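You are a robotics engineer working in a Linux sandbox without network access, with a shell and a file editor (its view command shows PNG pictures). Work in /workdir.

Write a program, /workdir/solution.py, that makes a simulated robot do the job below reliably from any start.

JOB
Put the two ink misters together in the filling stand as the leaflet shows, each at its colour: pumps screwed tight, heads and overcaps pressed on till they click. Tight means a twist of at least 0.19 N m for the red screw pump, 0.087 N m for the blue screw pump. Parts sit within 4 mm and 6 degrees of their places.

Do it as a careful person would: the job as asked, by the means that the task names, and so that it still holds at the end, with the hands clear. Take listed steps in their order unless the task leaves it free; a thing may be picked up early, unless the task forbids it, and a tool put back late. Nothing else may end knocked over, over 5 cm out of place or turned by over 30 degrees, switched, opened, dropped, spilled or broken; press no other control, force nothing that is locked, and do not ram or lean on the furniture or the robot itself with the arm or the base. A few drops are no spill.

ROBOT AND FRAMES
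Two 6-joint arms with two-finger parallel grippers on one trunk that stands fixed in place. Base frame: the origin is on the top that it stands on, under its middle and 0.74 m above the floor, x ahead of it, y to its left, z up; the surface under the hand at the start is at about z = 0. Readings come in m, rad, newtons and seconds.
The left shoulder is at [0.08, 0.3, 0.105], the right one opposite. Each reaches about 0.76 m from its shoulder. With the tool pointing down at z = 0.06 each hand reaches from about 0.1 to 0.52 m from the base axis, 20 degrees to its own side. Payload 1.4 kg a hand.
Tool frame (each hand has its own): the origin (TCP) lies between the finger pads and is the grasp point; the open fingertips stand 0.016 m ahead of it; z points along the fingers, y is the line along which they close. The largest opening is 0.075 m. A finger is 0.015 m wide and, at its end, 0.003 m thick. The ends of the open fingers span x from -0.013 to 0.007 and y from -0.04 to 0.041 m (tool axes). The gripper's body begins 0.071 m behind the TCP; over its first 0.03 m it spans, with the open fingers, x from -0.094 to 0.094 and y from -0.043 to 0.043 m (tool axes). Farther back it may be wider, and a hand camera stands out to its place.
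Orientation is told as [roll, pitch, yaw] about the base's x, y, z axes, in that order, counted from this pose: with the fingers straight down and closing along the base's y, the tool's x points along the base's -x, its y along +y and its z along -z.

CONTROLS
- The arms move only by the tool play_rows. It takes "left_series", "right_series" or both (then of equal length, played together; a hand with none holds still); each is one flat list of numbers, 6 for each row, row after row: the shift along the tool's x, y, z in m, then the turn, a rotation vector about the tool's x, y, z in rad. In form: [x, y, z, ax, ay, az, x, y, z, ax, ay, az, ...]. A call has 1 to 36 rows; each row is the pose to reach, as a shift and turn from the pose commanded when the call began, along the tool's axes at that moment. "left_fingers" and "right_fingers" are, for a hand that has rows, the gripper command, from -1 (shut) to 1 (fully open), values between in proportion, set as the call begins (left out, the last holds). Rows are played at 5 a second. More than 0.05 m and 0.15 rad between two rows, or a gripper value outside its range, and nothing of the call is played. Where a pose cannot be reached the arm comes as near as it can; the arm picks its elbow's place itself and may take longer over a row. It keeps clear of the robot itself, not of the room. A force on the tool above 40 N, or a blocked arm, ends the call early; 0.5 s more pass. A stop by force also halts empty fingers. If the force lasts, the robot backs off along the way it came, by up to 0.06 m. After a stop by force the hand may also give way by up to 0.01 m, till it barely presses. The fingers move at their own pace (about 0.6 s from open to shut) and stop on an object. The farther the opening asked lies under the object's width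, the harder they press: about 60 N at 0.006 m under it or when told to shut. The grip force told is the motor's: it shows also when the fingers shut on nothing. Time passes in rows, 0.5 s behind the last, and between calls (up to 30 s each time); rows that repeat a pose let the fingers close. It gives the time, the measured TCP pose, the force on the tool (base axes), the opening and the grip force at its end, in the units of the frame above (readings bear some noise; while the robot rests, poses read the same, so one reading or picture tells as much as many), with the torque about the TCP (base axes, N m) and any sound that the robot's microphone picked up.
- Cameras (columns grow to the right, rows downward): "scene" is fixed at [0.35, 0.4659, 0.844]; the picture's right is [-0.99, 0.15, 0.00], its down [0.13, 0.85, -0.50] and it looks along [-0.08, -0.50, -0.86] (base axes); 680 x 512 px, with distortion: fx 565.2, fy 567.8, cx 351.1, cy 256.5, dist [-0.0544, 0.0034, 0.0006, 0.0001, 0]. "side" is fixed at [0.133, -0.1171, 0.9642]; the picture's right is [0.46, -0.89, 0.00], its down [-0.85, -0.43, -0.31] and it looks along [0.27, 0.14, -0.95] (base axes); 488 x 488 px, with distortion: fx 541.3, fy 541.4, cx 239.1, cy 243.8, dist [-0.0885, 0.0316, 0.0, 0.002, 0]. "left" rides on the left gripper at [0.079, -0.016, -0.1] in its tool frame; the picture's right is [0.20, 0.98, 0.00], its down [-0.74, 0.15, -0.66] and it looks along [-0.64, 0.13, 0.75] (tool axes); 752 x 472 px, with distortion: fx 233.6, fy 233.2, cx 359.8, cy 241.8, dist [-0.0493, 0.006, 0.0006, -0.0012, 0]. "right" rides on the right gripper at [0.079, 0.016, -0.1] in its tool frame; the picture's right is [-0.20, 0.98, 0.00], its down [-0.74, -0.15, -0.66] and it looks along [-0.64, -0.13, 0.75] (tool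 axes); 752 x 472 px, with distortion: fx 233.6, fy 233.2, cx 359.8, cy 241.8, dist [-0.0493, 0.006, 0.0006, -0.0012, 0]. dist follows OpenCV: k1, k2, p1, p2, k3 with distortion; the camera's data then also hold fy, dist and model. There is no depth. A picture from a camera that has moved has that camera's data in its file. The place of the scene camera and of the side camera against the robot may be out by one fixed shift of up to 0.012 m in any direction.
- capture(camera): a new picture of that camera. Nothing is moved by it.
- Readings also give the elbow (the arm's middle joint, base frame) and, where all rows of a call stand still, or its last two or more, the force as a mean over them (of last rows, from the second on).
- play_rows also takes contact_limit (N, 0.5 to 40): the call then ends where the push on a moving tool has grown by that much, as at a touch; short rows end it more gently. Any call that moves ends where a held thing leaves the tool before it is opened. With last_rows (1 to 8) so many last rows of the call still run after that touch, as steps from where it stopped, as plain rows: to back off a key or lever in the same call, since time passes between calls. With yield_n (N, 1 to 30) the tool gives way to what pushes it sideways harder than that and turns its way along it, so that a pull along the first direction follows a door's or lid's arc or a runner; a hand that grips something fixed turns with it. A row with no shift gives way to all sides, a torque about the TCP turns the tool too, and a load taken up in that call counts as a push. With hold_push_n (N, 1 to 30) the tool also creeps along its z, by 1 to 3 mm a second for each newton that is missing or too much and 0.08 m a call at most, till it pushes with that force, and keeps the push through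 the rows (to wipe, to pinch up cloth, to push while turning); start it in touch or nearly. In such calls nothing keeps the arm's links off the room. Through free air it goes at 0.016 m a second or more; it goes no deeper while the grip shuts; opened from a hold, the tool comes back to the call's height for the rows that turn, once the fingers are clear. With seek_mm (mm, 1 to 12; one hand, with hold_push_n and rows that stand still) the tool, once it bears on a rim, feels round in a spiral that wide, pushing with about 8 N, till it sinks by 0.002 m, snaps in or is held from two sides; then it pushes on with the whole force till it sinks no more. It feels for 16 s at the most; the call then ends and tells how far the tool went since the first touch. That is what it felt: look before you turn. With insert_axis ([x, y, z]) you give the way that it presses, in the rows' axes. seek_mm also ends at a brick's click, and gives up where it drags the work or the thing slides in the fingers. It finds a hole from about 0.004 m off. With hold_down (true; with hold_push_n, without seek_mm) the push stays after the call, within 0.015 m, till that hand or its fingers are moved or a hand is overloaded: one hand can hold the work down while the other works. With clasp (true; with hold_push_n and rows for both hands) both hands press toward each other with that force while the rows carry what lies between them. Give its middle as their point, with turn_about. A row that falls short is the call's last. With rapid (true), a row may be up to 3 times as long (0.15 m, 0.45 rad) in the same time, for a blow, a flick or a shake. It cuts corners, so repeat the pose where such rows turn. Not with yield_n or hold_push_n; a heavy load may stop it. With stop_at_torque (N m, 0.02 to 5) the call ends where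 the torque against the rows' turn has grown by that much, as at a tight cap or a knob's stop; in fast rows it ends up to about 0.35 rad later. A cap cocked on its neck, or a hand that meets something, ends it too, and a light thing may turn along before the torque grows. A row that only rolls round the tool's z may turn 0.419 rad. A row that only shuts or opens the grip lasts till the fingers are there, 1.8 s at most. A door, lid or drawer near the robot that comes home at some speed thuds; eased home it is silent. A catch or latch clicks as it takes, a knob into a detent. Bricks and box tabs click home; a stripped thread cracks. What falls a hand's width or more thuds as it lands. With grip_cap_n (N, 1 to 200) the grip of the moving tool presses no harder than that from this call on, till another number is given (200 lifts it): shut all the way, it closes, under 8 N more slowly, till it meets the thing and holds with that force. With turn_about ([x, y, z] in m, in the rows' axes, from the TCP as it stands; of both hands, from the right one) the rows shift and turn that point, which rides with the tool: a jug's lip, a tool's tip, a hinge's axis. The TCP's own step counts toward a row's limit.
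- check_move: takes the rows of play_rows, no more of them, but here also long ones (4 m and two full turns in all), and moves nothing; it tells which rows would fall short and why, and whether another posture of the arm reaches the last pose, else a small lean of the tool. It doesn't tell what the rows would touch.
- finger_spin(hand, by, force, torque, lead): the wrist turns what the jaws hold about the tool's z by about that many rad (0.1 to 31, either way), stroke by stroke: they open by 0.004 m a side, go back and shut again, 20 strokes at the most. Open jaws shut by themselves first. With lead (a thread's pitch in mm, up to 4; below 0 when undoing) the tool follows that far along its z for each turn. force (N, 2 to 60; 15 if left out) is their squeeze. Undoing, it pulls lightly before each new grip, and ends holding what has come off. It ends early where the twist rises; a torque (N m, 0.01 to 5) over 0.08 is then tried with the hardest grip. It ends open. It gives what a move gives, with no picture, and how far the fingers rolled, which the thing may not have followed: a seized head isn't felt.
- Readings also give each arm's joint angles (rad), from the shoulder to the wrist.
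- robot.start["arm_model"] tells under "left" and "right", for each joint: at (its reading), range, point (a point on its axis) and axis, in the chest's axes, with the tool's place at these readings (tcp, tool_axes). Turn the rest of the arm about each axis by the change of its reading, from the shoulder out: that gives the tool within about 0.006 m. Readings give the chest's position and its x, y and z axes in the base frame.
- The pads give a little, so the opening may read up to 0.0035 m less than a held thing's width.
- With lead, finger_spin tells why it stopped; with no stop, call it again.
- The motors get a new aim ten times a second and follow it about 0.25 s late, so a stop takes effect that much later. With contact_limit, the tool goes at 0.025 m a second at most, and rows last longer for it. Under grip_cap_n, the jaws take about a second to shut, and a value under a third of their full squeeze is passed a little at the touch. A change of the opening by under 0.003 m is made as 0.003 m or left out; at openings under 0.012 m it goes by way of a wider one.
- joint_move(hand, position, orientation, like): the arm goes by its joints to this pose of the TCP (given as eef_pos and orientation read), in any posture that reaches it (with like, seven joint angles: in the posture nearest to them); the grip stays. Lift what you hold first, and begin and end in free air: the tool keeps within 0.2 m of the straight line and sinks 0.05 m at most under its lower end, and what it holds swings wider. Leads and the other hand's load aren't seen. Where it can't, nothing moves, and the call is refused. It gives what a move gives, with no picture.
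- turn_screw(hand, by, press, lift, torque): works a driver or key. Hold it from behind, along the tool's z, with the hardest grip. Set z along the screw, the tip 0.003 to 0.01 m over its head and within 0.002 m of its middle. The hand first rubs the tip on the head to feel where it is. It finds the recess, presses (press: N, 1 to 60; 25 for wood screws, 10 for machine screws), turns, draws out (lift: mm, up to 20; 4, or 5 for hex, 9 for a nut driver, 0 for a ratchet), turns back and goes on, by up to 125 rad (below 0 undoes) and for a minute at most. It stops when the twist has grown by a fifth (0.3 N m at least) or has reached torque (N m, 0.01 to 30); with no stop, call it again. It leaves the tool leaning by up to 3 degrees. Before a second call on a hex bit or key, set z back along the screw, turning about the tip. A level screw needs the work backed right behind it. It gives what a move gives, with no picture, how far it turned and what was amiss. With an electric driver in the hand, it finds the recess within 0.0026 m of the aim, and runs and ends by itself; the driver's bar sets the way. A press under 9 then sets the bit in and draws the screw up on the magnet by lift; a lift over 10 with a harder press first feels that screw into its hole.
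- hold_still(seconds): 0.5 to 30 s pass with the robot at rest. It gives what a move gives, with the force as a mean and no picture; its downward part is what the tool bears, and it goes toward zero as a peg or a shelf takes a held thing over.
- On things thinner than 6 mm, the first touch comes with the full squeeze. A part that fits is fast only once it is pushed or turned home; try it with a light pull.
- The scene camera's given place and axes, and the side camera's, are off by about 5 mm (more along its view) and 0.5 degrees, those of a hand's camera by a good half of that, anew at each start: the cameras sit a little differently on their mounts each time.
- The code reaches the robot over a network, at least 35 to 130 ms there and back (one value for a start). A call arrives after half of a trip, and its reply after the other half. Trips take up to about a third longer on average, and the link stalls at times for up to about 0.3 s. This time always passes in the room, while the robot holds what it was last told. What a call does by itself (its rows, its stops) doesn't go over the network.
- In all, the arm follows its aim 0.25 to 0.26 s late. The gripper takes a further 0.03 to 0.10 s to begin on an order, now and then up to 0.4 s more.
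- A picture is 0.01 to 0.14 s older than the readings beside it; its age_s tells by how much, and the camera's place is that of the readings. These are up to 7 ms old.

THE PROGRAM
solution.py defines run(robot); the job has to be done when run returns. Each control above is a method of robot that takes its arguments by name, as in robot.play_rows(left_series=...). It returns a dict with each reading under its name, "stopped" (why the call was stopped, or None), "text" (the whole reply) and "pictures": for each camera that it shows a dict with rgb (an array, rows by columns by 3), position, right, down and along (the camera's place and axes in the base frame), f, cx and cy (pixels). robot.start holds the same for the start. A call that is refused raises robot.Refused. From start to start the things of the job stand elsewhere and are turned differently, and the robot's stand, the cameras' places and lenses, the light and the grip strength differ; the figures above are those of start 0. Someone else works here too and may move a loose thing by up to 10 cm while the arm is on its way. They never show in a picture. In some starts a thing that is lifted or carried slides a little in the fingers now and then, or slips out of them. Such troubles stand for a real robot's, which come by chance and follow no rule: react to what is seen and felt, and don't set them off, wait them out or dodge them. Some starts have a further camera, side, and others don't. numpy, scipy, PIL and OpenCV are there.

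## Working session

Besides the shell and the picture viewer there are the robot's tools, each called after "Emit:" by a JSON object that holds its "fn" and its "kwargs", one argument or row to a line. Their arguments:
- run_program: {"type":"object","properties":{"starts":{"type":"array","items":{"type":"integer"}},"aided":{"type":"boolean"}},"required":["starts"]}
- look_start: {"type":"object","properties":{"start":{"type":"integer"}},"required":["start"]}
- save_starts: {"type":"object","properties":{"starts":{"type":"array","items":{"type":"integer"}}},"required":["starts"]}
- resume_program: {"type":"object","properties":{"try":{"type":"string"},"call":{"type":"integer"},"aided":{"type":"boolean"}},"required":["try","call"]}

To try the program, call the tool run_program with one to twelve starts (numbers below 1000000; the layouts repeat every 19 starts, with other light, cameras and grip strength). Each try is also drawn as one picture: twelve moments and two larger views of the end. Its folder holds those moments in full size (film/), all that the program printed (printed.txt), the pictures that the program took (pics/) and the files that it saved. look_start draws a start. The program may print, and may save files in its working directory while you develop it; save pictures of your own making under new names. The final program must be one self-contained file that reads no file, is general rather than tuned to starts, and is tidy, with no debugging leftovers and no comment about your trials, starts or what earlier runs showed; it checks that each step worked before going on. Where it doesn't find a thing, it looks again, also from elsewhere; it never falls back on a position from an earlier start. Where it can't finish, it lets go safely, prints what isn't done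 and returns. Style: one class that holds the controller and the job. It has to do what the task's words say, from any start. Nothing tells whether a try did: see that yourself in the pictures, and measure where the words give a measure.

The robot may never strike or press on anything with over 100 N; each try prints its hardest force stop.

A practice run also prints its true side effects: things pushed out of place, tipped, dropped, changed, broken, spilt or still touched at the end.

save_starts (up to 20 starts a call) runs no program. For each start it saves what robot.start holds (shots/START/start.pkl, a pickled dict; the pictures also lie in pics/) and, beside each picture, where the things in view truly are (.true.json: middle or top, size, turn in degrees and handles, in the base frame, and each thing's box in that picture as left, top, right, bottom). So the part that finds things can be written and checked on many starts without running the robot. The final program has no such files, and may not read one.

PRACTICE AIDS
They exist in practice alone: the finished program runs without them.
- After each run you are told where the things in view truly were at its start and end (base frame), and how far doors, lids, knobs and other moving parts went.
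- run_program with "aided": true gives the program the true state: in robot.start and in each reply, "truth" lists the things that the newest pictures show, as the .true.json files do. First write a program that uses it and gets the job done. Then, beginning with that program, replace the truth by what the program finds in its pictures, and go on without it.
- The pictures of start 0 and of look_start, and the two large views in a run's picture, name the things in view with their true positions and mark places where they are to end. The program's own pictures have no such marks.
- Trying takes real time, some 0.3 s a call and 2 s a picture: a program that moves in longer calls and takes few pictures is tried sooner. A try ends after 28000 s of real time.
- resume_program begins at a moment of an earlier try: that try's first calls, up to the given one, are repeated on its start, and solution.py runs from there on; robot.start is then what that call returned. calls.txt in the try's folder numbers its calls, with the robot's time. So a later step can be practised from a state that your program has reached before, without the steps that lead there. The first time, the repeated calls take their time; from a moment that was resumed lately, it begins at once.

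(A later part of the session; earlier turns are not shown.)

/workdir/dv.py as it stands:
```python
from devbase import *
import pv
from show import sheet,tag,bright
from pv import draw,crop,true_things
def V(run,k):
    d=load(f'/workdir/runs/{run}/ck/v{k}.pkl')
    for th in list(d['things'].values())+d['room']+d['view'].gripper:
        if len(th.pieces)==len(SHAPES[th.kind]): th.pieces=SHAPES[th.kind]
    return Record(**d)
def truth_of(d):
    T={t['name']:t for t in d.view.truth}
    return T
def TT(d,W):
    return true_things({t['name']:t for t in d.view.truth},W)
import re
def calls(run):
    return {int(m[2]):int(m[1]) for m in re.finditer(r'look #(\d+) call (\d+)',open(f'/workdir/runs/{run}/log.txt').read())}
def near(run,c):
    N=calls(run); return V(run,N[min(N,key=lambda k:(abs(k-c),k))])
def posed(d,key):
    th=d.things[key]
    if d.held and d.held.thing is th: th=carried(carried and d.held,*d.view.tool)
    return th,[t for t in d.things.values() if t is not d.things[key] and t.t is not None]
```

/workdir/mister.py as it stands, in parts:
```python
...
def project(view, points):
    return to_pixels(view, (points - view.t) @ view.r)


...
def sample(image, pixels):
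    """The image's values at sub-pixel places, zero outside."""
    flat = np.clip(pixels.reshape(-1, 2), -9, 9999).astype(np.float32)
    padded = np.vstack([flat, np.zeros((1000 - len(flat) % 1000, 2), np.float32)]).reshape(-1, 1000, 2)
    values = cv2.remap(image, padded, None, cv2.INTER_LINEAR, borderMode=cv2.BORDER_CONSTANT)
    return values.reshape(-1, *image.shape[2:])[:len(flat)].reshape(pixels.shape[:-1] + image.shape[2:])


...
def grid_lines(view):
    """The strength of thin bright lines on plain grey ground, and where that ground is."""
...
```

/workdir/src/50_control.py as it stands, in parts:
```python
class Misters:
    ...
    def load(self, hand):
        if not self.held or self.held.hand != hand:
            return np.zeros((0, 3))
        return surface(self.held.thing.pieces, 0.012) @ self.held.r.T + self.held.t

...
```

```bash
cd /workdir; sed -n 481,960p src/50_control.py
```

```text
                return hand, p[pose], r[pose], 0.05 * ways[k]
        raise RuntimeError(f"there is no room to get at the {name_of(part)}")

    def nudge(self, part):
        """Pushes a part that can't be gripped along its floor with the shut fingertips."""
        if part.kind not in SMALL and part.r[2, 2] > 0.9:
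            raise RuntimeError(f"there is no room to grip the {name_of(part)}")
        hand, p, r, shift = self.choose_nudge(part)
        self.grip(hand, 0, 20)
        self.travel(hand, self.posture(hand, p + 0.04 * UP, r))
        self.arms[hand].low = p[2] + 0.04
        self.place(hand, self.posture(hand, p + 0.035 * UP, r))
        self.confirm(part, self.look(hand), part.t)
        p, r = self.in_arm_frame(self.views[-1], p, r)
        part.missed = self.pictures + 1
        self.place(hand, self.posture(hand, p, r))
        self.glide(hand, p + shift, r, free=False)
        self.withdraw(hand)

    def in_arm_frame(self, view, p, r=np.eye(3)):
        """A pose seen in the view just taken, as the arm's joints would place it."""
        (p0, r0), (p1, r1) = view.tool, self.pose(view.hand)
        return p1 + r1 @ r0.T @ (p - p0), r1 @ r0.T @ r

    def posture(self, hand, p, r):
        q, room = solve_joints(self.arms[hand], p, r)
        if room < 0:
            raise RuntimeError(f"the {hand} arm doesn't reach")
        return q

    def pick(self, part):
        size, plan = PARTS[part.kind], self.choose_grip(part)
        if not plan:
            return self.nudge(part)
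        hand, p, r, self.choice = plan.hand, plan.p, plan.r, (plan.hand, plan.style)
        arm, planned = self.arms[hand], moved(part, part.t, part.r)
        self.grip(hand, plan.opening)
        self.travel(hand, plan.q)
        top = max((piece.points @ part.r[2]).max() for piece in part.pieces) + part.t[2]
        for step in range(6):
            view = self.look(hand)
            self.confirm(part, view, planned.t, step < 2)
            change = part.r @ planned.r.T
            goal = self.in_arm_frame(view, part.t + change @ (p - planned.t), change @ r)
            arm.low, miss = p[2] + size.lift, np.abs((goal[0] - self.pose(hand)[0]) @ r)
            if step == 0:
                self.place(hand, self.posture(hand, goal[0] + min(top + 0.024 - p[2], size.lift) * UP, goal[1]))
            elif (miss < np.array([0.0015, 0.0012, 0.001]) * (1 + step / 4)).all():
                break
            else:
                self.glide(hand, *goal)
        else:
            raise RuntimeError(f"the fingers don't come to the {name_of(part)}")
        self.grip(hand, 0, size.force)
        view = self.look(hand, free=False)
        fit, (p, r) = fit_thing(part, [view], self.around(part, view), resting_doubt(part, 0.001)), view.tool
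        held = self.held = relative(fit, p, r)
        held.hand, held.thing, held.width, held.opening = hand, part, plan.width, plan.opening
        held.patience = len(part.tried) + (-1 if aslant(part) else 1 if part.kind in SMALL else 5)
        self.check_grip()
        square_in_fingers(held)
        posed = carried(held, p, r)
        fit = self.fit_held(posed, view, 1)
        held.seen, held.bias = relative(fit, view.t, view.r), relative(posed, fit.t, fit.r)
        self.take_up()

    def gripping(self):
        return -0.0045 < self.opening(self.held.hand) - self.held.width < 0.0025

    def check_grip(self):
        if not self.gripping():
            raise RuntimeError(f"the {name_of(self.held.thing)} isn't in the grip")

    def fit_held(self, posed, view, play):
        """The held part as a view shows it, given some play to slide down and to turn between the pads."""
        (p, r), axes = view.tool, np.kron(np.eye(2), view.tool[1])
        spread = np.array([0.0004, 0.0002, 0.0004, 0.004, 0.025, 0.004]) * [play, 1, play, 1, play, 1]
        doubt = axes @ np.diag(spread ** 2) @ axes.T + np.diag([0, 0, 0.003 * min(play, 1), 0, 0, 0]) ** 2
        doubt = pivoted(doubt, p + r[:, 2] * PARTS[posed.kind].depth - posed.t)
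        return fit_thing(posed, [view], self.around(self.held.thing, view), doubt, WIDE if play >= 1 else (2,))

    def check_hold(self, view):
        """Looks whether the part has slid in the fingers. The view taken at the grip tells how such a fit errs."""
        self.check_grip()
        held = self.held
        posed = carried(held.seen, view.t, view.r)
        best = self.fit_held(posed, view, 0.1)
        needed = max(best.support + 0.06 + 3 / (best.expected + 1), 0.45)
        for slide, play in ((0, 1), (0.005, 3), (0.012, 3), (0.02, 3)):
            if needed < 0.8:
                fit = self.fit_held(moved(posed, posed.t - slide * UP, posed.r), view, play)
                if fit.support > needed:
                    best, needed = fit, fit.support + 0.03
        held.seen, found = relative(best, view.t, view.r), relative(carried(held.bias, best.t, best.r), *view.tool)
        held.t, held.r = found.t, found.r

    def holds_down(self, kind):
        """Whether the held part is of a kind and down on its place."""
        part = carried(self.held, *self.pose(self.held.hand))
        return part.kind == kind and np.linalg.norm(part.t - self.home(part).t) < 0.008

    def tug(self):
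        """Lifts the held pump a little. If its bottle comes along, the thread has caught; both are lowered again."""
        hand, bottle = self.held.hand, self.base_of(self.held.thing)
        self.swing(hand, self.held.t, -0.008)
        view = self.look(hand, free=False)
        others, doubt = self.around(bottle, view), resting_doubt(bottle, 0.0004)
        resting, *lifted = (fit_thing(moved(bottle, bottle.t + rise * UP, bottle.r), [view], others, doubt)
                            for rise in (0, 0.005, 0.008))
        caught = favoured(resting, best_fit(lifted)) is not resting
        if caught:
            self.swing(hand, self.held.t, 0.009)
        return caught

    def take_up(self):
        """Draws the hand back with the held part. A bottle that is wedged in its hole is only set upright, and a pump
        that has caught its thread is left there."""
        hand, part = self.held.hand, self.held.thing
        if self.holds_down("bottle"):
            r = self.upright(hand)
            self.glide(hand, self.home(part).t + 0.002 * UP - r @ self.held.t, r, free=False)
            self.lose()
        elif self.holds_down("pump") and self.tug():
            self.release()
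            part.t, part.r = self.home(part).t, np.eye(3)
        self.withdraw(hand)

    def upright(self, hand):
        """The tool's axes, turned such that what it holds stands upright."""
        r = self.pose(hand)[1]
        return righting(r @ self.held.r[:, 2]) @ r if self.held else r

    def release(self):
        """Opens the fingers and notes where the part was let go of."""
        held, self.held = self.held, None
        part = carried(held, *self.pose(held.hand))
        held.thing.t, held.thing.r = part.t, part.r
        self.grip(held.hand, held.opening)
        self.withdraw(held.hand)

    def lose(self):
        """Lets go of the part where it has to be looked for afterwards."""
        part = self.held.thing
        part.missed, part.facing = self.pictures + 1, part.kind not in SMALL
        self.release()

    def stance_for(self, goals):
        """The best tool pose that brings the held part to one of some poses, each given with its worth."""
        held, options = self.held, []
        style = Record(p=-(held.t @ held.r)[None], r=held.r.T[None], width=np.array([held.width]))
        for posed, onward in goals:
            found = self.grips(held.hand, posed, held.thing, style)
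            options += [Record(merit=min(worth, onward) + 0.1 * worth, hand=held.hand, p=p, r=r, opening=opening)
                        for worth, p, r, opening in zip(found.worth, found.p, found.r, found.opening) if worth]
        return self.best_reached(options, PARTS[held.thing.kind].lift)

    def carry(self, stance):
        self.travel(stance.hand, stance.q)
        self.arms[stance.hand].low, self.held.opening = stance.p[2] + PARTS[self.held.thing.kind].lift, stance.opening

    def set_aside(self):
        """Puts the held part down on the board, so that it can be gripped in a better way."""
        hand, part = self.held.hand, self.held.thing
        stance = self.stance_for(self.detours(part))
        if not stance:
            raise RuntimeError(f"there is no room to put the {name_of(part)} down")
        self.carry(stance)
        self.check_hold(self.look(hand))
        self.place(hand, self.posture(hand, stance.p + 0.02 * UP, stance.r))
        view = self.look(hand)
        self.check_hold(view)
        self.shift(hand, MAT_Z - lowest(carried(self.held, *view.tool)), free=False)
        self.lose()

    def aim(self, hand, part, z, tolerance, height=0.0, offset=(0, 0, 0)):
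        """Brings the fingertips, or a height on the held part, closely above a point of the part's place, such that a
        swing of the shoulder lands on it. Returns that point of the tool and how far above it is."""
        arm, gap = self.arms[hand], 0.006
        for attempt in range(6):
            view = self.look(hand)
            if self.held:
                self.check_hold(view)
            self.follow(self.base_of(part), view)
            p, r = self.pose(hand)
            target = self.in_arm_frame(view, self.on_axis(part, z))[0] + offset
            point = self.held.t + self.held.r[:, 2] * height if self.held else CORNER
            upright = self.upright(hand)
            goal = self.posture(hand, target - upright @ point, upright)
            way = jacobian(target, *true_chain(arm, goal)[2:])[:3, 1]
            rise = (p + r @ point - target)[2]
            miss = np.linalg.norm(p + r @ point - target - way * rise / way[2])
            if attempt and miss < tolerance + 0.0002 * attempt and abs(rise - gap) < 0.003:
                return point, rise
            self.place(hand, goal + np.eye(6)[1] * gap / way[2], 0.0007)
        raise RuntimeError(f"the {name_of(part)} doesn't come over its place")

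    def enter(self, height, rim, tolerance, depth, force, needed):
        """Leads a height on the held part past the rim that it has to clear, trying a little aside if it sits up."""
        hand, part = self.held.hand, self.held.thing
        across = unit(self.pose(hand)[1][:, 1] * [1, 1, 0])
        ahead = np.cross(UP, across)
        for offset in max(1.3 * tolerance, 0.0007) * np.array([0 * UP, ahead, -ahead, 0 * UP, across, -across]):
            point, rise = self.aim(hand, part, rim, tolerance, height, offset)
            self.swing(hand, point, rise + depth)
            if force:
                self.press(hand, [force])
            self.check_grip()
            posed = carried(self.held, *self.look(hand, free=False).tool)
            if part.clicked or posed.t[2] + posed.r[2, 2] * height < rim - needed:
                return
            if not self.holds_down("pump"):
                self.swing(hand, point, -0.008)
            elif self.tug():
                return
        raise RuntimeError(f"the {name_of(part)} doesn't go in")

    def put(self):
        """Carries the held part to its place and lets go of it there."""
        hand, part = self.held.hand, self.held.thing
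        stance = self.stance_for([(self.home(part), 1)])
        if not stance or len(part.tried) > self.held.patience:
            return self.set_aside()
        self.carry(stance)
        for entry in ENTRIES[part.kind]:
            self.enter(*entry)
        if part.kind == "bottle":
            self.shift(hand, PARTS["bottle"].seat - 0.001 - carried(self.held, *self.pose(hand)).t[2], free=False)
            self.press(hand, [3])
        if part.kind == "head" and stance.r[2, 2] < -0.8:
            self.press(hand, (8, 14, 20, 26))
        self.release()
        self.inspect(hand, part)

    # ------------------------------------------------------------ fastening

    def inspect(self, hand, part):
        """Measures a part that has been put on its place."""
        view, base = self.look(hand), self.base_of(part)
        self.follow(base, view)
        posed = moved(part, self.on_axis(part, part.t[2]), np.eye(3))
        doubt = np.diag([0.0003, 0.0003, 0.004, 0.01, 0.01, 0.01]) ** 2
        if part.kind == "bottle":
            posed, doubt = self.home(part), resting_doubt(posed, 0.002)
        fit = fit_thing(posed, [view], self.around(part, view), doubt, WIDE)
        if fit.support < 0.48 or not self.at_home(fit):
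            part.missed = view.number
            raise RuntimeError(f"the {name_of(part)} isn't seen on its place")
        part.t, part.r, part.missed = fit.t, fit.r, None

    def press(self, hand, forces):
        """Pushes down harder and harder till something clicks."""
        q = self.joints(hand)
        for force in forces:
            if not self.current.clicked:
                self.push(hand, q, force)
        self.push(hand, q, 0)

    def stances(self, part, z, leans, opening, *but):
        """For each hand: tool poses with the fingertips on the part's axis, by lean and heading, rated."""
        r = hand_pose(np.arange(48) * -np.pi / 24, np.array(leans)[:, None])
        p = self.on_axis(part, z) - r @ FINGERTIP
        for hand, arm in self.arms.items():
            yield hand, p, r, *rate(arm, p, r, opening, 0.03, self.obstacles(hand, *but))

    def press_home(self, part):
        """Presses a head or cap down with the shut fingertips."""
        top, leans = part.t[2] + PARTS[part.kind].length, (0.1, 0.2, 0.35, 0.5)
        options = [Record(merit=worth[i, k] - 0.4 * leans[i] - 0.05 * self.arms[hand].parked, hand=hand, p=p[i, k],
                          r=r[i, k])
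                   for hand, p, r, _, worth in self.stances(part, top, leans, 0, part, self.base_of(part))
                   for i, k in np.argwhere(worth)]
        stance = self.best_reached(options, 0.03)
        if not stance:
            raise RuntimeError(f"there is no room to press the {name_of(part)}")
        hand = stance.hand
        self.grip(hand, 0, 20)
        self.travel(hand, stance.q)
        self.arms[hand].low = stance.p[2] + 0.03
        ahead = unit(stance.r[:, 0] * [1, 1, 0]) * (0, 0.0015, 0, -0.0015)[len(part.tried) % 4]
        point, rise = self.aim(hand, part, top, 0.001, offset=ahead)
        self.swing(hand, point, rise + 0.004)
        self.press(hand, (10, 16, 22, 28, 33))
        self.withdraw(hand)
        self.grip(hand, 0.05)
        self.inspect(hand, part)

    def plan_strokes(self, pump):
        """The longest clockwise stroke round the pump, as the tool's axes along it."""
        options = []
        for hand, p, r, q, worth in self.stances(pump, GRIP_Z, (0.26, 0.2, 0.35, 0.45), 0.046):
            for i, first in np.argwhere(worth > 0.4):
                k = (first + np.arange(21)) % 48
                smooth = np.r_[True, np.abs(np.diff(q[i, k], axis=0)).max(1) < 0.35]
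                k = k[np.cumprod((worth[i, k] > 0.4) & smooth) > 0]
                options.append(Record(merit=len(k) - 1.5 * i + 3 * worth[i, k].mean(), hand=hand, p=p[i, first],
                                      r=r[i, first], axes=r[i, k]))
        plan = self.best_reached([option for option in options if len(option.axes) > 4], 0.03 + THREAD)
        if not plan:
            raise RuntimeError(f"there is no room to turn the {name_of(pump)}")
        return plan

    def stroke(self, hand, pump, axes, force, firm):
        """Grips the pump's step, bears down, so that the bottle can't turn along, and turns briskly, so that it can't
        creep. The fingers open unloaded, or they would drag it aslant. Returns the twists read on the way."""
        arm, z = self.arms[hand], pump.t[2] + GRIP_Z - PARTS["pump"].seat
        tips = self.in_arm_frame(self.views[-1], self.on_axis(pump, z))[0]
        way = solve_joints(arm, tips - axes @ FINGERTIP, axes)[0]
        self.place(hand, way[0], 0.0015)
        self.grip(hand, 0, 200 if firm else 30)
        if not 0.015 < self.opening(hand) < 0.029:
            raise RuntimeError(f"the {name_of(pump)} isn't in the grip")
        self.push(hand, way[0], force)
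        twists = []
        for part in np.array_split(way[1:], len(way) // 5 if firm else 1):
            self.play(hand, self.bearing(hand, part, force))
            twists.append(self.now[hand + "_moment"][2])
        self.push(hand, way[-1], -1 if firm else 0)
        self.grip(hand, 0.046)
        self.play(hand, way[::-1] + arm.droop)
        return twists

    def screw(self, pump):
        """Runs the pump down its thread and tightens it. The wrist's own friction shows in the twist that is read."""
        plan = self.plan_strokes(pump)
        hand, axes = plan.hand, plan.axes
        self.grip(hand, 0.046)
        self.travel(hand, plan.q)
        self.arms[hand].low = plan.p[2] + 0.03 + THREAD
        needed, force, twists = TIGHT[pump.colour], 12 + 110 * TIGHT[pump.colour], []
        for _ in range(6 + 150 // len(axes)):
            self.inspect(hand, pump)
            if sum(twist > needed + WRIST_FRICTION for twist in twists) >= 3:
                return self.withdraw(hand)
            if pump.t[2] > PARTS["pump"].seat + 0.0025:
                self.stroke(hand, pump, axes, 8, firm=False)
            else:
                twists += self.stroke(hand, pump, axes, min(force + max(len(twists) - 6, 0), 35), firm=True)
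        raise RuntimeError(f"the {name_of(pump)} doesn't get tight")

    def join(self, part, z):
        """Counts a part, with its foot at a height, as a piece of its bottle."""
        bottle, rise = self.base_of(part), (z - PARTS["bottle"].seat) * UP
        bottle.pieces = bottle.pieces + [convex((piece.points + rise) * 1000, piece.tint, piece.edged)
                                         for piece in part.pieces]
        part.joined = True

    def fasten_pump(self, pump):
        """If the screwing breaks off after the thread has caught, pump and bottle are looked for as one."""
        bottle = self.base_of(pump)
        bottle.pieces, pump.joined, pump.missed = SHAPES["bottle"], False, None
        pump.t = self.on_axis(pump, pump.t[2])
        try:
            self.screw(pump)
        except RuntimeError:
            if pump.t[2] < self.home(pump).t[2] - 0.0015:
                self.join(pump, pump.t[2])
                bottle.missed = self.pictures + 1
            raise

    def fasten(self, part):
        """Makes a part that is on its place fast."""
        if part.kind == "pump":
            self.fasten_pump(part)
        elif part.kind in SMALL and not part.clicked:
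            self.press_home(part)
            if not part.clicked:
                part.missed = self.pictures
                raise RuntimeError(f"the {name_of(part)} doesn't click")
        part.seated = True
        if part.kind != "bottle":
            self.join(part, PARTS[part.kind].seat)

    # ------------------------------------------------------------ the job

    def survey(self):
        for hand, arm in self.arms.items():
            p, r = self.read_pose(hand)
            way = solve_joints(arm, p + [[0, 0, 0.025], [-0.08, 0, 0.04]], r, model=chain)[0]
            self.play(hand, spaced(arm, [arm.command, *way], 0.03))
        for _ in range(5):
            self.views = []
            self.sweep()
            if self.link_arms():
                break
        else:
            raise RuntimeError("the stand isn't found")
        self.refresh()

    def undone(self):
        return [part for part in self.things.values() if part.kind in PARTS and not part.seated]

    def advance(self):
        """Does the next step with a part of the first kind that isn't done."""
        self.refresh()
        parts = [part for part in self.undone() if part.kind == self.undone()[0].kind]
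        part = self.current = min(parts, key=lambda part: part.put_off)
        if self.held and self.held.thing is part:
            self.put()
        elif self.held:
            self.set_aside()
        elif part.joined or self.at_home(part):
            self.fasten(part)
        elif not part.facing:
            self.tell_ends(part)
        else:
            part.clicked = False
            self.pick(part)

    def recover(self):
        """After a step went wrong: keeps a part that is still well held, else lets go, and draws the hands back."""
        if self.held and (self.held.thing.clicked or not self.gripping()):
            self.lose()
        elif self.held:
            self.take_up()
        for hand, arm in self.arms.items():
            if arm.low and not self.held:
                self.push(hand, self.joints(hand), 0)
                self.grip(hand, max(self.opening(hand), 0.046 * (self.now[hand + "_grip_force"] > 2)))
            self.withdraw(hand)

    def assemble(self):
        """Goes on step by step. A part that can't be got at is looked at anew, and the other of its kind goes first."""
        trouble, setbacks = None, 0
        for _ in range(120):
            try:
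                if trouble:
                    self.recover()
                self.advance()
                trouble = None
            except (RuntimeError, ValueError) as error:
                trouble, setbacks = error, setbacks + 1
                if setbacks > 30:
                    raise
                if self.current:
                    self.current.tried.append(self.choice)
                if "no room" in str(trouble) and not self.held:
                    self.current.missed, self.current.put_off = self.pictures + 1, setbacks
            if not self.undone():
                return
        raise RuntimeError("it makes no headway")

    def let_go(self):
        """Lowers what is still held onto whatever is under it, and opens the fingers."""
        hand = self.held.hand
        p, r = self.pose(hand)
        points = np.vstack([self.load(hand), FINGERTIP]) @ r.T + p
        self.arms[hand].low = p[2]
        self.shift(hand, -min(cast(self.resting(), point, -UP[None]).depths[0] for point in points), free=False)
        self.release()

    def retire(self):
        """Leaves the hands empty and clear of the work."""
        for step in (self.recover, self.set_aside, self.let_go, self.release):
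            if self.held or step == self.recover:
                with suppress(RuntimeError, ValueError):
                    step()
        for hand in HANDS * 2:
            if not self.arms[hand].parked:
                with suppress(RuntimeError, ValueError):
                    self.park(hand)

    def work(self):
        try:
            self.survey()
            self.assemble()
            print("Both misters are put together.")
        except Exception as trouble:
            print(f"Stopped, since {trouble}. Not done: {', '.join(map(name_of, self.undone()))}.")
        self.retire()


def run(robot):
    Misters(robot).work()
```

```bash
cd /workdir; ls runs/073_start48 runs/073_start48/pics | head -60; cat ps.py; python3 ps.py 073_start48 1 4 9 12; grep -n wood src/*.py
```

```text
runs/073_start48:
calls.txt
ck
film
film.png
log.txt
pics
printed.txt
solution.py

runs/073_start48/pics:
000_left.json
000_left.png
000_right.json
000_right.png
000_scene.json
000_scene.png
000_side.json
000_side.png
008_left.json
008_left.png
011_left.json
011_left.png
013_left.json
013_left.png
016_left.json
016_left.png
018_left.json
018_left.png
020_left.json
020_left.png
023_left.json
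023_left.png
025_left.json
025_left.png
029_right.json
029_right.png
032_right.json
032_right.png
034_right.json
034_right.png
037_right.json
037_right.png
039_right.json
039_right.png
042_right.json
042_right.png
044_right.json
044_right.png
046_right.json
046_right.png
050_left.json
050_left.png
053_left.json
053_left.png
055_left.json
055_left.png
058_left.json
058_left.png
060_left.json
from PIL import Image, ImageDraw
import sys,os
def sheet(run,ks,out='view/a.png',cols=3,w=600):
    ims=[]
    for k in ks:
        for h in ('left','right'):
            f=f'runs/{run}/pics/{k:03d}_{h}.png'
            if os.path.exists(f):
                im=Image.open(f).convert('RGB'); im=im.resize((w,int(w*im.height/im.width)))
                ImageDraw.Draw(im).text((5,5),f'{k} {h}',fill=(255,255,0)); ims.append(im)
    H=ims[0].height; rows=-(-len(ims)//cols)
    S=Image.new('RGB',(w*cols,H*rows))
    for i,im in enumerate(ims): S.paste(im,((i%cols)*w,(i//cols)*H))
    S.save(out)
if __name__=='__main__':
    sheet(sys.argv[1],[int(a) for a in sys.argv[2:]])
src/30_shapes.py:32:    "stand": [block("wood", (-85, 85), (-40, 40), (4.3, 30)), block("red", (-63, -27), (-35, -19), (30, 30.5)),
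src/40_seeing.py:3:TINTS = {"red": np.float32([0.55, -1, 0.45]), "blue": np.float32([0, -1, 1]), "wood": np.float32([0.35, 0.3, -0.65])}
src/40_seeing.py:216:        votes += seen * np.where(tinge(rgb, "wood") > 0.12, -1, 1)Traceback (most recent call last):
  File "/workdir/ps.py", line 16, in <module>
    sheet(sys.argv[1],[int(a) for a in sys.argv[2:]])
    ~~~~~^^^^^^^^^^^^^^^^^^^^^^^^^^^^^^^^^^^^^^^^^^^^
  File "/workdir/ps.py", line 11, in sheet
    H=ims[0].height; rows=-(-len(ims)//cols)
      ~~~^^^
IndexError: list index out of range
```

```bash
cd /workdir; python3 ps.py 073_start48 8 16 25 29 37 46
```

```text
(no output)
```

View /workdir/view/a.png

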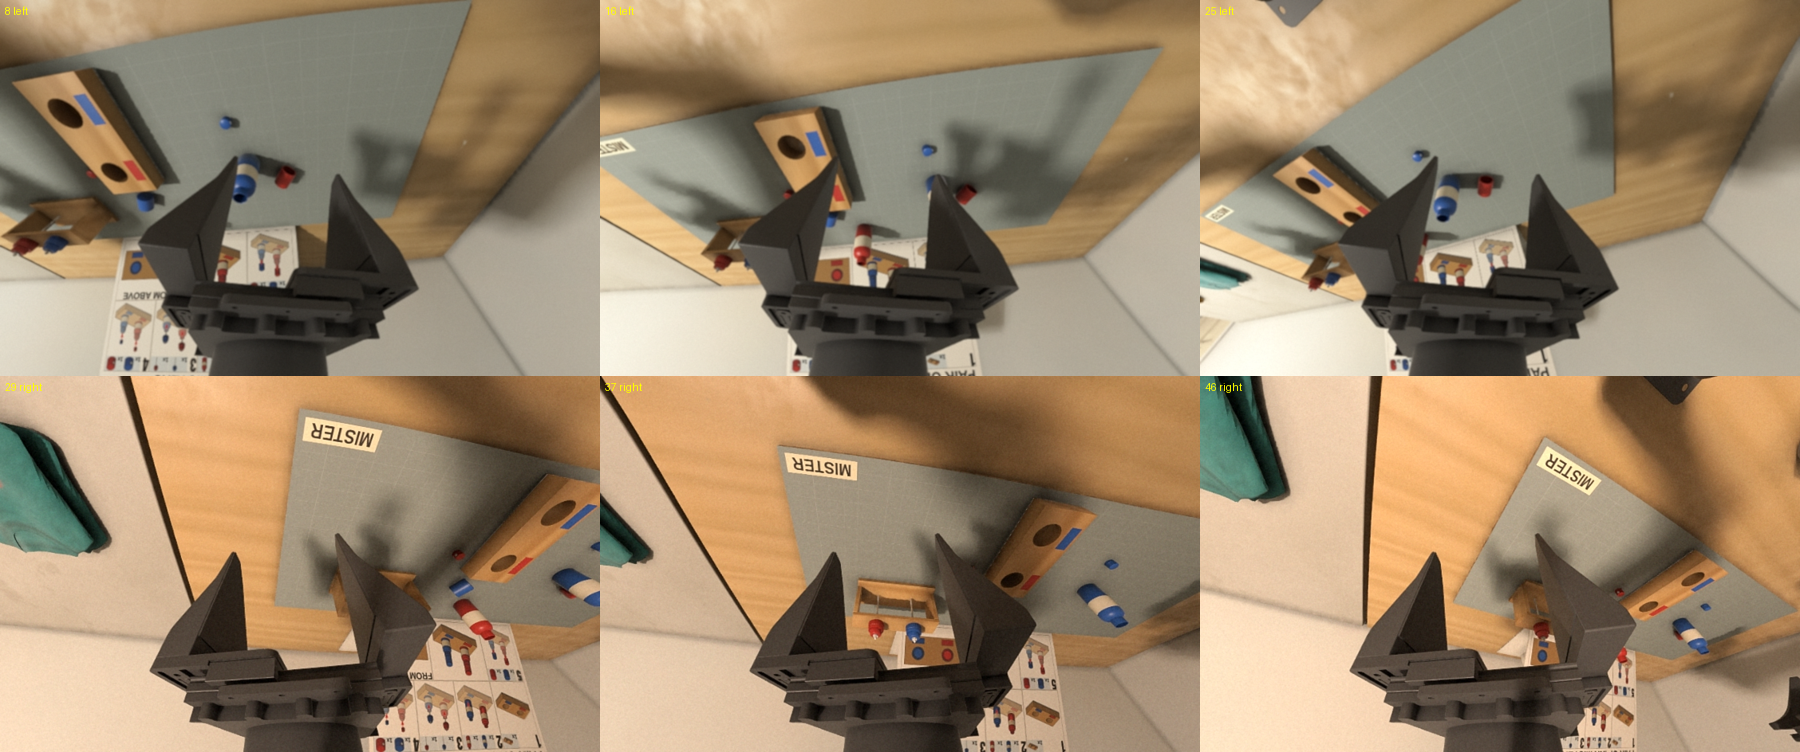

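```bash
cd /workdir; cat py; cat > /tmp/x.py <<'EOF'
from dv import *
import glob
seen=set()
for run in sorted(os.listdir('runs')):
    st=run.split('_')[1]
    if run<'034' or st in seen or not os.path.exists(f'runs/{run}/ck/v16.pkl') or not os.path.exists(f'runs/{run}/ck/v1.pkl'): continue
    seen.add(st)
    out=run
    for ks in (range(1,9),range(9,17)):
        G,B,W=[],[],[]
        for k in ks:
            v=load(f'runs/{run}/ck/v{k}.pkl')['view']
            rgb=v.rgb.astype(np.float32)
            G.append(np.log(rgb[380:420,300:420].reshape(-1,3).mean(0)))
            lines,plain=grid_lines(v)
            xs,ys=np.meshgrid(np.arange(0.25,0.42,0.005),np.arange(-0.3,0.3,0.005))
            c=np.stack([xs,ys,0*xs+MAT_Z],-1).reshape(-1,3)
            px=project(v,c); s=sample(rgb,px); ok=(s.max(1)>0)&(px[:,1]<200)&((c-v.t)@v.r[:,2]>0.05)
            B.append(np.log(s[ok]+1))
        G=np.array(G); B=np.vstack(B)
        g=G[:,[0,2]]-G[:,1:2]; b=np.median(B[:,[0,2]]-B[:,1:2],0)
        out+=f' | g {np.exp(G[:,1].mean()):3.0f} {g.mean(0)[0]:+.3f} {g.mean(0)[1]:+.3f} sd {g.std(0).max():.3f} b {np.exp(np.median(B[:,1])):3.0f} {b[0]:+.3f} {b[1]:+.3f} d {b[0]-g.mean(0)[0]:+.3f} {b[1]-g.mean(0)[1]:+.3f}'
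    print(out)
EOF
sh py /tmp/x.py
```

```text
PYTHONPATH=/workdir:$PYTHONPATH exec python3 "$@"
034_start11 | g  47 +0.043 -0.111 sd 0.010 b 151 -0.024 -0.095 d -0.067 +0.017 | g  50 +0.027 -0.061 sd 0.004 b 132 -0.023 -0.084 d -0.049 -0.023
034_start4 | g  39 -0.005 -0.059 sd 0.010 b 134 -0.052 -0.064 d -0.047 -0.006 | g  52 -0.006 -0.034 sd 0.005 b 138 -0.058 -0.057 d -0.053 -0.024
034_start5 | g  46 -0.023 -0.044 sd 0.007 b 137 -0.075 -0.042 d -0.053 +0.002 | g  51 -0.065 -0.006 sd 0.006 b 136 -0.118 -0.020 d -0.053 -0.015
034_start6 | g  37 +0.019 -0.074 sd 0.009 b 126 -0.055 -0.057 d -0.074 +0.017 | g  43 +0.088 -0.082 sd 0.006 b 116 +0.020 -0.098 d -0.068 -0.016
034_start7 | g  49 +0.107 -0.137 sd 0.011 b 155 +0.019 -0.106 d -0.088 +0.030 | g  57 +0.084 -0.107 sd 0.009 b 151 +0.008 -0.101 d -0.076 +0.006
034_start8 | g  39 +0.044 -0.111 sd 0.007 b 132 -0.033 -0.088 d -0.077 +0.023 | g  49 +0.016 -0.045 sd 0.005 b 119 -0.038 -0.068 d -0.054 -0.023
044_start1 | g  38 -0.034 -0.027 sd 0.009 b 123 -0.092 -0.031 d -0.058 -0.004 | g  43 -0.022 -0.022 sd 0.006 b 108 -0.081 -0.042 d -0.059 -0.020
044_start10 | g  43 -0.037 -0.052 sd 0.013 b 155 -0.088 -0.052 d -0.051 -0.000 | g  55 +0.057 -0.076 sd 0.009 b 148 -0.014 -0.079 d -0.071 -0.003
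044_start12 | g  48 +0.055 -0.075 sd 0.009 b 161 -0.009 -0.071 d -0.064 +0.004 | g  51 +0.068 -0.067 sd 0.008 b 141 -0.002 -0.074 d -0.070 -0.007
044_start13 | g  35 -0.021 -0.033 sd 0.012 b 121 -0.077 -0.040 d -0.056 -0.007 | g  43 +0.058 -0.050 sd 0.005 b 113 -0.009 -0.071 d -0.067 -0.021
044_start14 | g  37 -0.064 +0.030 sd 0.007 b 127 -0.105 +0.015 d -0.041 -0.015 | g  67 +0.019 -0.019 sd 0.006 b 160 -0.046 -0.022 d -0.065 -0.004
044_start15 | g  46 +0.138 -0.148 sd 0.012 b 147 +0.050 -0.118 d -0.088 +0.030 | g  51 +0.095 -0.101 sd 0.007 b 148 +0.021 -0.100 d -0.075 +0.001
044_start16 | g  39 +0.063 -0.031 sd 0.009 b 129 -0.009 -0.028 d -0.072 +0.003 | g  37 +0.029 -0.023 sd 0.006 b 103 -0.037 -0.037 d -0.066 -0.014
044_start17 | g  45 +0.052 -0.112 sd 0.013 b 140 -0.032 -0.078 d -0.084 +0.034 | g  44 +0.027 -0.072 sd 0.009 b 118 -0.034 -0.085 d -0.061 -0.014
044_start18 | g  44 +0.099 -0.092 sd 0.011 b 152 +0.022 -0.071 d -0.077 +0.020 | g  52 +0.018 -0.021 sd 0.007 b 138 -0.048 -0.027 d -0.067 -0.007
044_start9 | g  43 +0.043 -0.067 sd 0.009 b 138 -0.015 -0.076 d -0.058 -0.009 | g  47 +0.064 -0.079 sd 0.008 b 135 -0.015 -0.073 d -0.079 +0.006
046_start19 | g  48 +0.069 -0.178 sd 0.005 b 175 -0.017 -0.124 d -0.087 +0.054 | g  45 +0.002 -0.058 sd 0.007 b 128 -0.054 -0.067 d -0.056 -0.009
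046_start20 | g  32 -0.014 -0.016 sd 0.009 b 116 -0.071 -0.026 d -0.057 -0.010 | g  39 -0.018 -0.027 sd 0.008 b 127 -0.083 -0.032 d -0.065 -0.005
046_start21 | g  44 +0.024 -0.071 sd 0.005 b 142 -0.052 -0.049 d -0.075 +0.022 | g  47 +0.011 -0.031 sd 0.006 b 122 -0.049 -0.049 d -0.061 -0.018
046_start22 | g  34 +0.076 -0.113 sd 0.012 b 124 -0.003 -0.095 d -0.079 +0.018 | g  45 +0.024 -0.083 sd 0.007 b 124 -0.043 -0.087 d -0.067 -0.003
046_start23 | g  43 +0.016 -0.054 sd 0.011 b 149 -0.035 -0.055 d -0.051 -0.001 | g  49 -0.004 -0.030 sd 0.004 b 132 -0.054 -0.054 d -0.050 -0.024
046_start24 | g  46 +0.024 -0.103 sd 0.015 b 158 -0.028 -0.101 d -0.052 +0.003 | g  42 +0.098 -0.136 sd 0.009 b 116 +0.020 -0.130 d -0.078 +0.006
046_start25 | g  41 +0.022 -0.051 sd 0.009 b 135 -0.048 -0.040 d -0.070 +0.011 | g  53 +0.042 -0.043 sd 0.007 b 139 -0.022 -0.056 d -0.064 -0.012
046_start26 | g  40 +0.017 -0.007 sd 0.006 b 127 -0.052 -0.003 d -0.069 +0.004 | g  46 +0.065 +0.023 sd 0.003 b 116 +0.000 -0.005 d -0.065 -0.028
050_start27 | g  34 +0.016 -0.023 sd 0.010 b 116 -0.047 -0.029 d -0.063 -0.006 | g  49 +0.053 -0.019 sd 0.003 b 110 -0.000 -0.051 d -0.053 -0.032
050_start28 | g  39 -0.012 -0.078 sd 0.006 b 135 -0.073 -0.066 d -0.062 +0.012 | g  42 -0.005 -0.054 sd 0.007 b 118 -0.071 -0.060 d -0.066 -0.005
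050_start29 | g  41 +0.057 -0.097 sd 0.006 b 134 -0.030 -0.059 d -0.087 +0.038 | g  41 +0.071 -0.086 sd 0.010 b 120 -0.004 -0.088 d -0.076 -0.002
050_start30 | g  42 -0.032 -0.044 sd 0.008 b 136 -0.089 -0.037 d -0.057 +0.007 | g  54 -0.009 -0.051 sd 0.008 b 135 -0.060 -0.065 d -0.051 -0.015
050_start31 | g  49 +0.057 -0.094 sd 0.004 b 162 -0.013 -0.075 d -0.070 +0.019 | g  52 +0.025 -0.055 sd 0.006 b 142 -0.033 -0.072 d -0.057 -0.017
050_start32 | g  31 +0.011 -0.063 sd 0.015 b 117 -0.046 -0.066 d -0.057 -0.003 | g  39 +0.075 -0.082 sd 0.010 b 113 -0.013 -0.070 d -0.087 +0.011
050_start33 | g  47 -0.008 -0.047 sd 0.007 b 156 -0.068 -0.041 d -0.060 +0.006 | g  47 -0.010 -0.040 sd 0.008 b 126 -0.080 -0.038 d -0.070 +0.003
050_start34 | g  34 +0.069 -0.082 sd 0.007 b 114 -0.016 -0.058 d -0.086 +0.023 | g  44 +0.034 -0.028 sd 0.004 b 114 -0.024 -0.052 d -0.058 -0.025
050_start35 | g  49 +0.145 -0.185 sd 0.012 b 142 +0.054 -0.144 d -0.091 +0.040 | g  50 +0.098 -0.164 sd 0.015 b 130 +0.008 -0.130 d -0.089 +0.034
050_start36 | g  40 +0.067 -0.122 sd 0.012 b 134 -0.005 -0.109 d -0.071 +0.014 | g  44 +0.076 -0.147 sd 0.013 b 125 -0.004 -0.127 d -0.079 +0.020
050_start37 | g  43 +0.037 -0.082 sd 0.010 b 146 -0.034 -0.057 d -0.071 +0.025 | g  52 +0.031 -0.057 sd 0.003 b 142 -0.028 -0.072 d -0.059 -0.015
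062_start46 | g  39 +0.036 -0.088 sd 0.010 b 128 -0.038 -0.069 d -0.075 +0.019 | g  46 +0.006 -0.040 sd 0.009 b 119 -0.061 -0.042 d -0.067 -0.002
073_start48 | g  40 +0.065 -0.113 sd 0.012 b 133 -0.007 -0.100 d -0.072 +0.013 | g  51 +0.177 -0.181 sd 0.011 b 144 +0.092 -0.171 d -0.084 +0.010
073_start49 | g  34 +0.042 -0.071 sd 0.011 b 114 -0.027 -0.069 d -0.069 +0.001 | g  51 +0.005 -0.040 sd 0.007 b 128 -0.054 -0.052 d -0.059 -0.012
073_start50 | g  36 +0.061 -0.124 sd 0.020 b 130 -0.007 -0.119 d -0.068 +0.004 | g  45 +0.069 -0.127 sd 0.008 b 128 -0.002 -0.132 d -0.071 -0.005
073_start51 | g  33 +0.050 -0.083 sd 0.013 b 118 -0.018 -0.080 d -0.067 +0.003 | g  39 +0.079 -0.112 sd 0.009 b 105 -0.006 -0.099 d -0.084 +0.012
073_start52 | g  51 +0.036 -0.135 sd 0.012 b 167 -0.028 -0.115 d -0.064 +0.020 | g  64 +0.074 -0.106 sd 0.008 b 144 +0.009 -0.116 d -0.065 -0.009
073_start53 | g  42 +0.016 -0.077 sd 0.008 b 131 -0.058 -0.062 d -0.073 +0.015 | g  64 +0.019 -0.081 sd 0.008 b 165 -0.057 -0.073 d -0.076 +0.008
073_start54 | g  48 +0.009 -0.029 sd 0.006 b 153 -0.061 -0.010 d -0.069 +0.018 | g  54 +0.027 -0.052 sd 0.005 b 155 -0.033 -0.061 d -0.060 -0.009
073_start55 | g  36 -0.017 +0.006 sd 0.008 b 118 -0.074 -0.002 d -0.057 -0.009 | g  47 -0.055 +0.019 sd 0.003 b 126 -0.101 -0.013 d -0.046 -0.032
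```

Emit:
{"fn": "save_starts", "kwargs": {
  "starts": [1000,1001,1002,1003,1004,1005,1006,1007,1008,1009,1010,1011,1012,1013,1014,1015,1016,1017,1018,1019]
}}

```text
shots/1000: start.pkl, pics/000_scene.true.json, pics/000_right.true.json, pics/000_left.true.json, pics/000_side.true.json
shots/1001: start.pkl, pics/000_scene.true.json, pics/000_right.true.json, pics/000_left.true.json, pics/000_side.true.json
shots/1002: start.pkl, pics/000_scene.true.json, pics/000_right.true.json, pics/000_left.true.json, pics/000_side.true.json
shots/1003: start.pkl, pics/000_scene.true.json, pics/000_right.true.json, pics/000_left.true.json, pics/000_side.true.json
shots/1004: start.pkl, pics/000_scene.true.json, pics/000_right.true.json, pics/000_left.true.json, pics/000_side.true.json
shots/1005: start.pkl, pics/000_scene.true.json, pics/000_right.true.json, pics/000_left.true.json, pics/000_side.true.json
shots/1006: start.pkl, pics/000_scene.true.json, pics/000_right.true.json, pics/000_left.true.json, pics/000_side.true.json
shots/1007: start.pkl, pics/000_scene.true.json, pics/000_right.true.json, pics/000_left.true.json, pics/000_side.true.json
shots/1008: start.pkl, pics/000_scene.true.json, pics/000_right.true.json, pics/000_left.true.json, pics/000_side.true.json
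shots/1009: start.pkl, pics/000_scene.true.json, pics/000_right.true.json, pics/000_left.true.json, pics/000_side.true.json
shots/1010: start.pkl, pics/000_scene.true.json, pics/000_right.true.json, pics/000_left.true.json, pics/000_side.true.json
shots/1011: start.pkl, pics/000_scene.true.json, pics/000_right.true.json, pics/000_left.true.json, pics/000_side.true.json
shots/1012: start.pkl, pics/000_scene.true.json, pics/000_right.true.json, pics/000_left.true.json, pics/000_side.true.json
shots/1013: start.pkl, pics/000_scene.true.json, pics/000_right.true.json, pics/000_left.true.json, pics/000_side.true.json
shots/1014: start.pkl, pics/000_scene.true.json, pics/000_right.true.json, pics/000_left.true.json, pics/000_side.true.json
shots/1015: start.pkl, pics/000_scene.true.json, pics/000_right.true.json, pics/000_left.true.json, pics/000_side.true.json
shots/1016: start.pkl, pics/000_scene.true.json, pics/000_right.true.json, pics/000_left.true.json, pics/000_side.true.json
shots/1017: start.pkl, pics/000_scene.true.json, pics/000_right.true.json, pics/000_left.true.json, pics/000_side.true.json
shots/1018: start.pkl, pics/000_scene.true.json, pics/000_right.true.json, pics/000_left.true.json, pics/000_side.true.json
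shots/1019: start.pkl, pics/000_scene.true.json, pics/000_right.true.json, pics/000_left.true.json, pics/000_side.true.json
```

Emit:
{"fn": "save_starts", "kwargs": {
  "starts": [1020,1021,1022,1023,1024,1025,1026,1027,1028,1029,1030,1031,1032,1033,1034,1035,1036,1037,1038,1039]
}}

```text
shots/1020: start.pkl, pics/000_scene.true.json, pics/000_right.true.json, pics/000_left.true.json, pics/000_side.true.json
shots/1021: start.pkl, pics/000_scene.true.json, pics/000_right.true.json, pics/000_left.true.json, pics/000_side.true.json
shots/1022: start.pkl, pics/000_scene.true.json, pics/000_right.true.json, pics/000_left.true.json, pics/000_side.true.json
shots/1023: start.pkl, pics/000_scene.true.json, pics/000_right.true.json, pics/000_left.true.json, pics/000_side.true.json
shots/1024: start.pkl, pics/000_scene.true.json, pics/000_right.true.json, pics/000_left.true.json, pics/000_side.true.json
shots/1025: start.pkl, pics/000_scene.true.json, pics/000_right.true.json, pics/000_left.true.json, pics/000_side.true.json
shots/1026: start.pkl, pics/000_scene.true.json, pics/000_right.true.json, pics/000_left.true.json, pics/000_side.true.json
shots/1027: start.pkl, pics/000_scene.true.json, pics/000_right.true.json, pics/000_left.true.json, pics/000_side.true.json
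shots/1028: start.pkl, pics/000_scene.true.json, pics/000_right.true.json, pics/000_left.true.json, pics/000_side.true.json
shots/1029: start.pkl, pics/000_scene.true.json, pics/000_right.true.json, pics/000_left.true.json, pics/000_side.true.json
shots/1030: start.pkl, pics/000_scene.true.json, pics/000_right.true.json, pics/000_left.true.json, pics/000_side.true.json
shots/1031: start.pkl, pics/000_scene.true.json, pics/000_right.true.json, pics/000_left.true.json, pics/000_side.true.json
shots/1032: start.pkl, pics/000_scene.true.json, pics/000_right.true.json, pics/000_left.true.json, pics/000_side.true.json
shots/1033: start.pkl, pics/000_scene.true.json, pics/000_right.true.json, pics/000_left.true.json, pics/000_side.true.json
shots/1034: start.pkl, pics/000_scene.true.json, pics/000_right.true.json, pics/000_left.true.json, pics/000_side.true.json
shots/1035: start.pkl, pics/000_scene.true.json, pics/000_right.true.json, pics/000_left.true.json, pics/000_side.true.json
shots/1036: start.pkl, pics/000_scene.true.json, pics/000_right.true.json, pics/000_left.true.json, pics/000_side.true.json
shots/1037: start.pkl, pics/000_scene.true.json, pics/000_right.true.json, pics/000_left.true.json, pics/000_side.true.json
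shots/1038: start.pkl, pics/000_scene.true.json, pics/000_right.true.json, pics/000_left.true.json, pics/000_side.true.json
shots/1039: start.pkl, pics/000_scene.true.json, pics/000_right.true.json, pics/000_left.true.json, pics/000_side.true.json
```

Emit:
{"fn": "save_starts", "kwargs": {
  "starts": [1040,1041,1042,1043,1044,1045,1046,1047,1048,1049,1050,1051,1052,1053,1054,1055,1056,1057,1058,1059]
}}

```text
shots/1040: start.pkl, pics/000_scene.true.json, pics/000_right.true.json, pics/000_left.true.json, pics/000_side.true.json
shots/1041: start.pkl, pics/000_scene.true.json, pics/000_right.true.json, pics/000_left.true.json, pics/000_side.true.json
shots/1042: start.pkl, pics/000_scene.true.json, pics/000_right.true.json, pics/000_left.true.json, pics/000_side.true.json
shots/1043: start.pkl, pics/000_scene.true.json, pics/000_right.true.json, pics/000_left.true.json, pics/000_side.true.json
shots/1044: start.pkl, pics/000_scene.true.json, pics/000_right.true.json, pics/000_left.true.json, pics/000_side.true.json
shots/1045: start.pkl, pics/000_scene.true.json, pics/000_right.true.json, pics/000_left.true.json, pics/000_side.true.json
shots/1046: start.pkl, pics/000_scene.true.json, pics/000_right.true.json, pics/000_left.true.json, pics/000_side.true.json
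shots/1047: start.pkl, pics/000_scene.true.json, pics/000_right.true.json, pics/000_left.true.json, pics/000_side.true.json
shots/1048: start.pkl, pics/000_scene.true.json, pics/000_right.true.json, pics/000_left.true.json, pics/000_side.true.json
shots/1049: start.pkl, pics/000_scene.true.json, pics/000_right.true.json, pics/000_left.true.json, pics/000_side.true.json
shots/1050: start.pkl, pics/000_scene.true.json, pics/000_right.true.json, pics/000_left.true.json, pics/000_side.true.json
shots/1051: start.pkl, pics/000_scene.true.json, pics/000_right.true.json, pics/000_left.true.json, pics/000_side.true.json
shots/1052: start.pkl, pics/000_scene.true.json, pics/000_right.true.json, pics/000_left.true.json, pics/000_side.true.json
shots/1053: start.pkl, pics/000_scene.true.json, pics/000_right.true.json, pics/000_left.true.json, pics/000_side.true.json
shots/1054: start.pkl, pics/000_scene.true.json, pics/000_right.true.json, pics/000_left.true.json, pics/000_side.true.json
shots/1055: start.pkl, pics/000_scene.true.json, pics/000_right.true.json, pics/000_left.true.json, pics/000_side.true.json
shots/1056: start.pkl, pics/000_scene.true.json, pics/000_right.true.json, pics/000_left.true.json, pics/000_side.true.json
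shots/1057: start.pkl, pics/000_scene.true.json, pics/000_right.true.json, pics/000_left.true.json, pics/000_side.true.json
shots/1058: start.pkl, pics/000_scene.true.json, pics/000_right.true.json, pics/000_left.true.json, pics/000_side.true.json
shots/1059: start.pkl, pics/000_scene.true.json, pics/000_right.true.json, pics/000_left.true.json, pics/000_side.true.json
```

Emit:
{"fn": "save_starts", "kwargs": {
  "starts": [1060,1061,1062,1063,1064,1065,1066,1067,1068,1069,1070,1071,1072,1073,1074,1075,1076,1077,1078,1079]
}}

```text
shots/1060: start.pkl, pics/000_scene.true.json, pics/000_right.true.json, pics/000_left.true.json, pics/000_side.true.json
shots/1061: start.pkl, pics/000_scene.true.json, pics/000_right.true.json, pics/000_left.true.json, pics/000_side.true.json
shots/1062: start.pkl, pics/000_scene.true.json, pics/000_right.true.json, pics/000_left.true.json, pics/000_side.true.json
shots/1063: start.pkl, pics/000_scene.true.json, pics/000_right.true.json, pics/000_left.true.json, pics/000_side.true.json
shots/1064: start.pkl, pics/000_scene.true.json, pics/000_right.true.json, pics/000_left.true.json, pics/000_side.true.json
shots/1065: start.pkl, pics/000_scene.true.json, pics/000_right.true.json, pics/000_left.true.json, pics/000_side.true.json
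shots/1066: start.pkl, pics/000_scene.true.json, pics/000_right.true.json, pics/000_left.true.json, pics/000_side.true.json
shots/1067: start.pkl, pics/000_scene.true.json, pics/000_right.true.json, pics/000_left.true.json, pics/000_side.true.json
shots/1068: start.pkl, pics/000_scene.true.json, pics/000_right.true.json, pics/000_left.true.json, pics/000_side.true.json
shots/1069: start.pkl, pics/000_scene.true.json, pics/000_right.true.json, pics/000_left.true.json, pics/000_side.true.json
shots/1070: start.pkl, pics/000_scene.true.json, pics/000_right.true.json, pics/000_left.true.json, pics/000_side.true.json
shots/1071: start.pkl, pics/000_scene.true.json, pics/000_right.true.json, pics/000_left.true.json, pics/000_side.true.json
shots/1072: start.pkl, pics/000_scene.true.json, pics/000_right.true.json, pics/000_left.true.json, pics/000_side.true.json
shots/1073: start.pkl, pics/000_scene.true.json, pics/000_right.true.json, pics/000_left.true.json, pics/000_side.true.json
shots/1074: start.pkl, pics/000_scene.true.json, pics/000_right.true.json, pics/000_left.true.json, pics/000_side.true.json
shots/1075: start.pkl, pics/000_scene.true.json, pics/000_right.true.json, pics/000_left.true.json, pics/000_side.true.json
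shots/1076: start.pkl, pics/000_scene.true.json, pics/000_right.true.json, pics/000_left.true.json, pics/000_side.true.json
shots/1077: start.pkl, pics/000_scene.true.json, pics/000_right.true.json, pics/000_left.true.json, pics/000_side.true.json
shots/1078: start.pkl, pics/000_scene.true.json, pics/000_right.true.json, pics/000_left.true.json, pics/000_side.true.json
shots/1079: start.pkl, pics/000_scene.true.json, pics/000_right.true.json, pics/000_left.true.json, pics/000_side.true.json
```

Emit:
{"fn": "save_starts", "kwargs": {
  "starts": [1080,1081,1082,1083,1084,1085,1086,1087,1088,1089,1090,1091,1092,1093,1094,1095,1096,1097,1098,1099]
}}

```text
shots/1080: start.pkl, pics/000_scene.true.json, pics/000_right.true.json, pics/000_left.true.json, pics/000_side.true.json
shots/1081: start.pkl, pics/000_scene.true.json, pics/000_right.true.json, pics/000_left.true.json, pics/000_side.true.json
shots/1082: start.pkl, pics/000_scene.true.json, pics/000_right.true.json, pics/000_left.true.json, pics/000_side.true.json
shots/1083: start.pkl, pics/000_scene.true.json, pics/000_right.true.json, pics/000_left.true.json, pics/000_side.true.json
shots/1084: start.pkl, pics/000_scene.true.json, pics/000_right.true.json, pics/000_left.true.json, pics/000_side.true.json
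shots/1085: start.pkl, pics/000_scene.true.json, pics/000_right.true.json, pics/000_left.true.json, pics/000_side.true.json
shots/1086: start.pkl, pics/000_scene.true.json, pics/000_right.true.json, pics/000_left.true.json, pics/000_side.true.json
shots/1087: start.pkl, pics/000_scene.true.json, pics/000_right.true.json, pics/000_left.true.json, pics/000_side.true.json
shots/1088: start.pkl, pics/000_scene.true.json, pics/000_right.true.json, pics/000_left.true.json, pics/000_side.true.json
shots/1089: start.pkl, pics/000_scene.true.json, pics/000_right.true.json, pics/000_left.true.json, pics/000_side.true.json
shots/1090: start.pkl, pics/000_scene.true.json, pics/000_right.true.json, pics/000_left.true.json, pics/000_side.true.json
shots/1091: start.pkl, pics/000_scene.true.json, pics/000_right.true.json, pics/000_left.true.json, pics/000_side.true.json
shots/1092: start.pkl, pics/000_scene.true.json, pics/000_right.true.json, pics/000_left.true.json, pics/000_side.true.json
shots/1093: start.pkl, pics/000_scene.true.json, pics/000_right.true.json, pics/000_left.true.json, pics/000_side.true.json
shots/1094: start.pkl, pics/000_scene.true.json, pics/000_right.true.json, pics/000_left.true.json, pics/000_side.true.json
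shots/1095: start.pkl, pics/000_scene.true.json, pics/000_right.true.json, pics/000_left.true.json, pics/000_side.true.json
shots/1096: start.pkl, pics/000_scene.true.json, pics/000_right.true.json, pics/000_left.true.json, pics/000_side.true.json
shots/1097: start.pkl, pics/000_scene.true.json, pics/000_right.true.json, pics/000_left.true.json, pics/000_side.true.json
shots/1098: start.pkl, pics/000_scene.true.json, pics/000_right.true.json, pics/000_left.true.json, pics/000_side.true.json
shots/1099: start.pkl, pics/000_scene.true.json, pics/000_right.true.json, pics/000_left.true.json, pics/000_side.true.json
```

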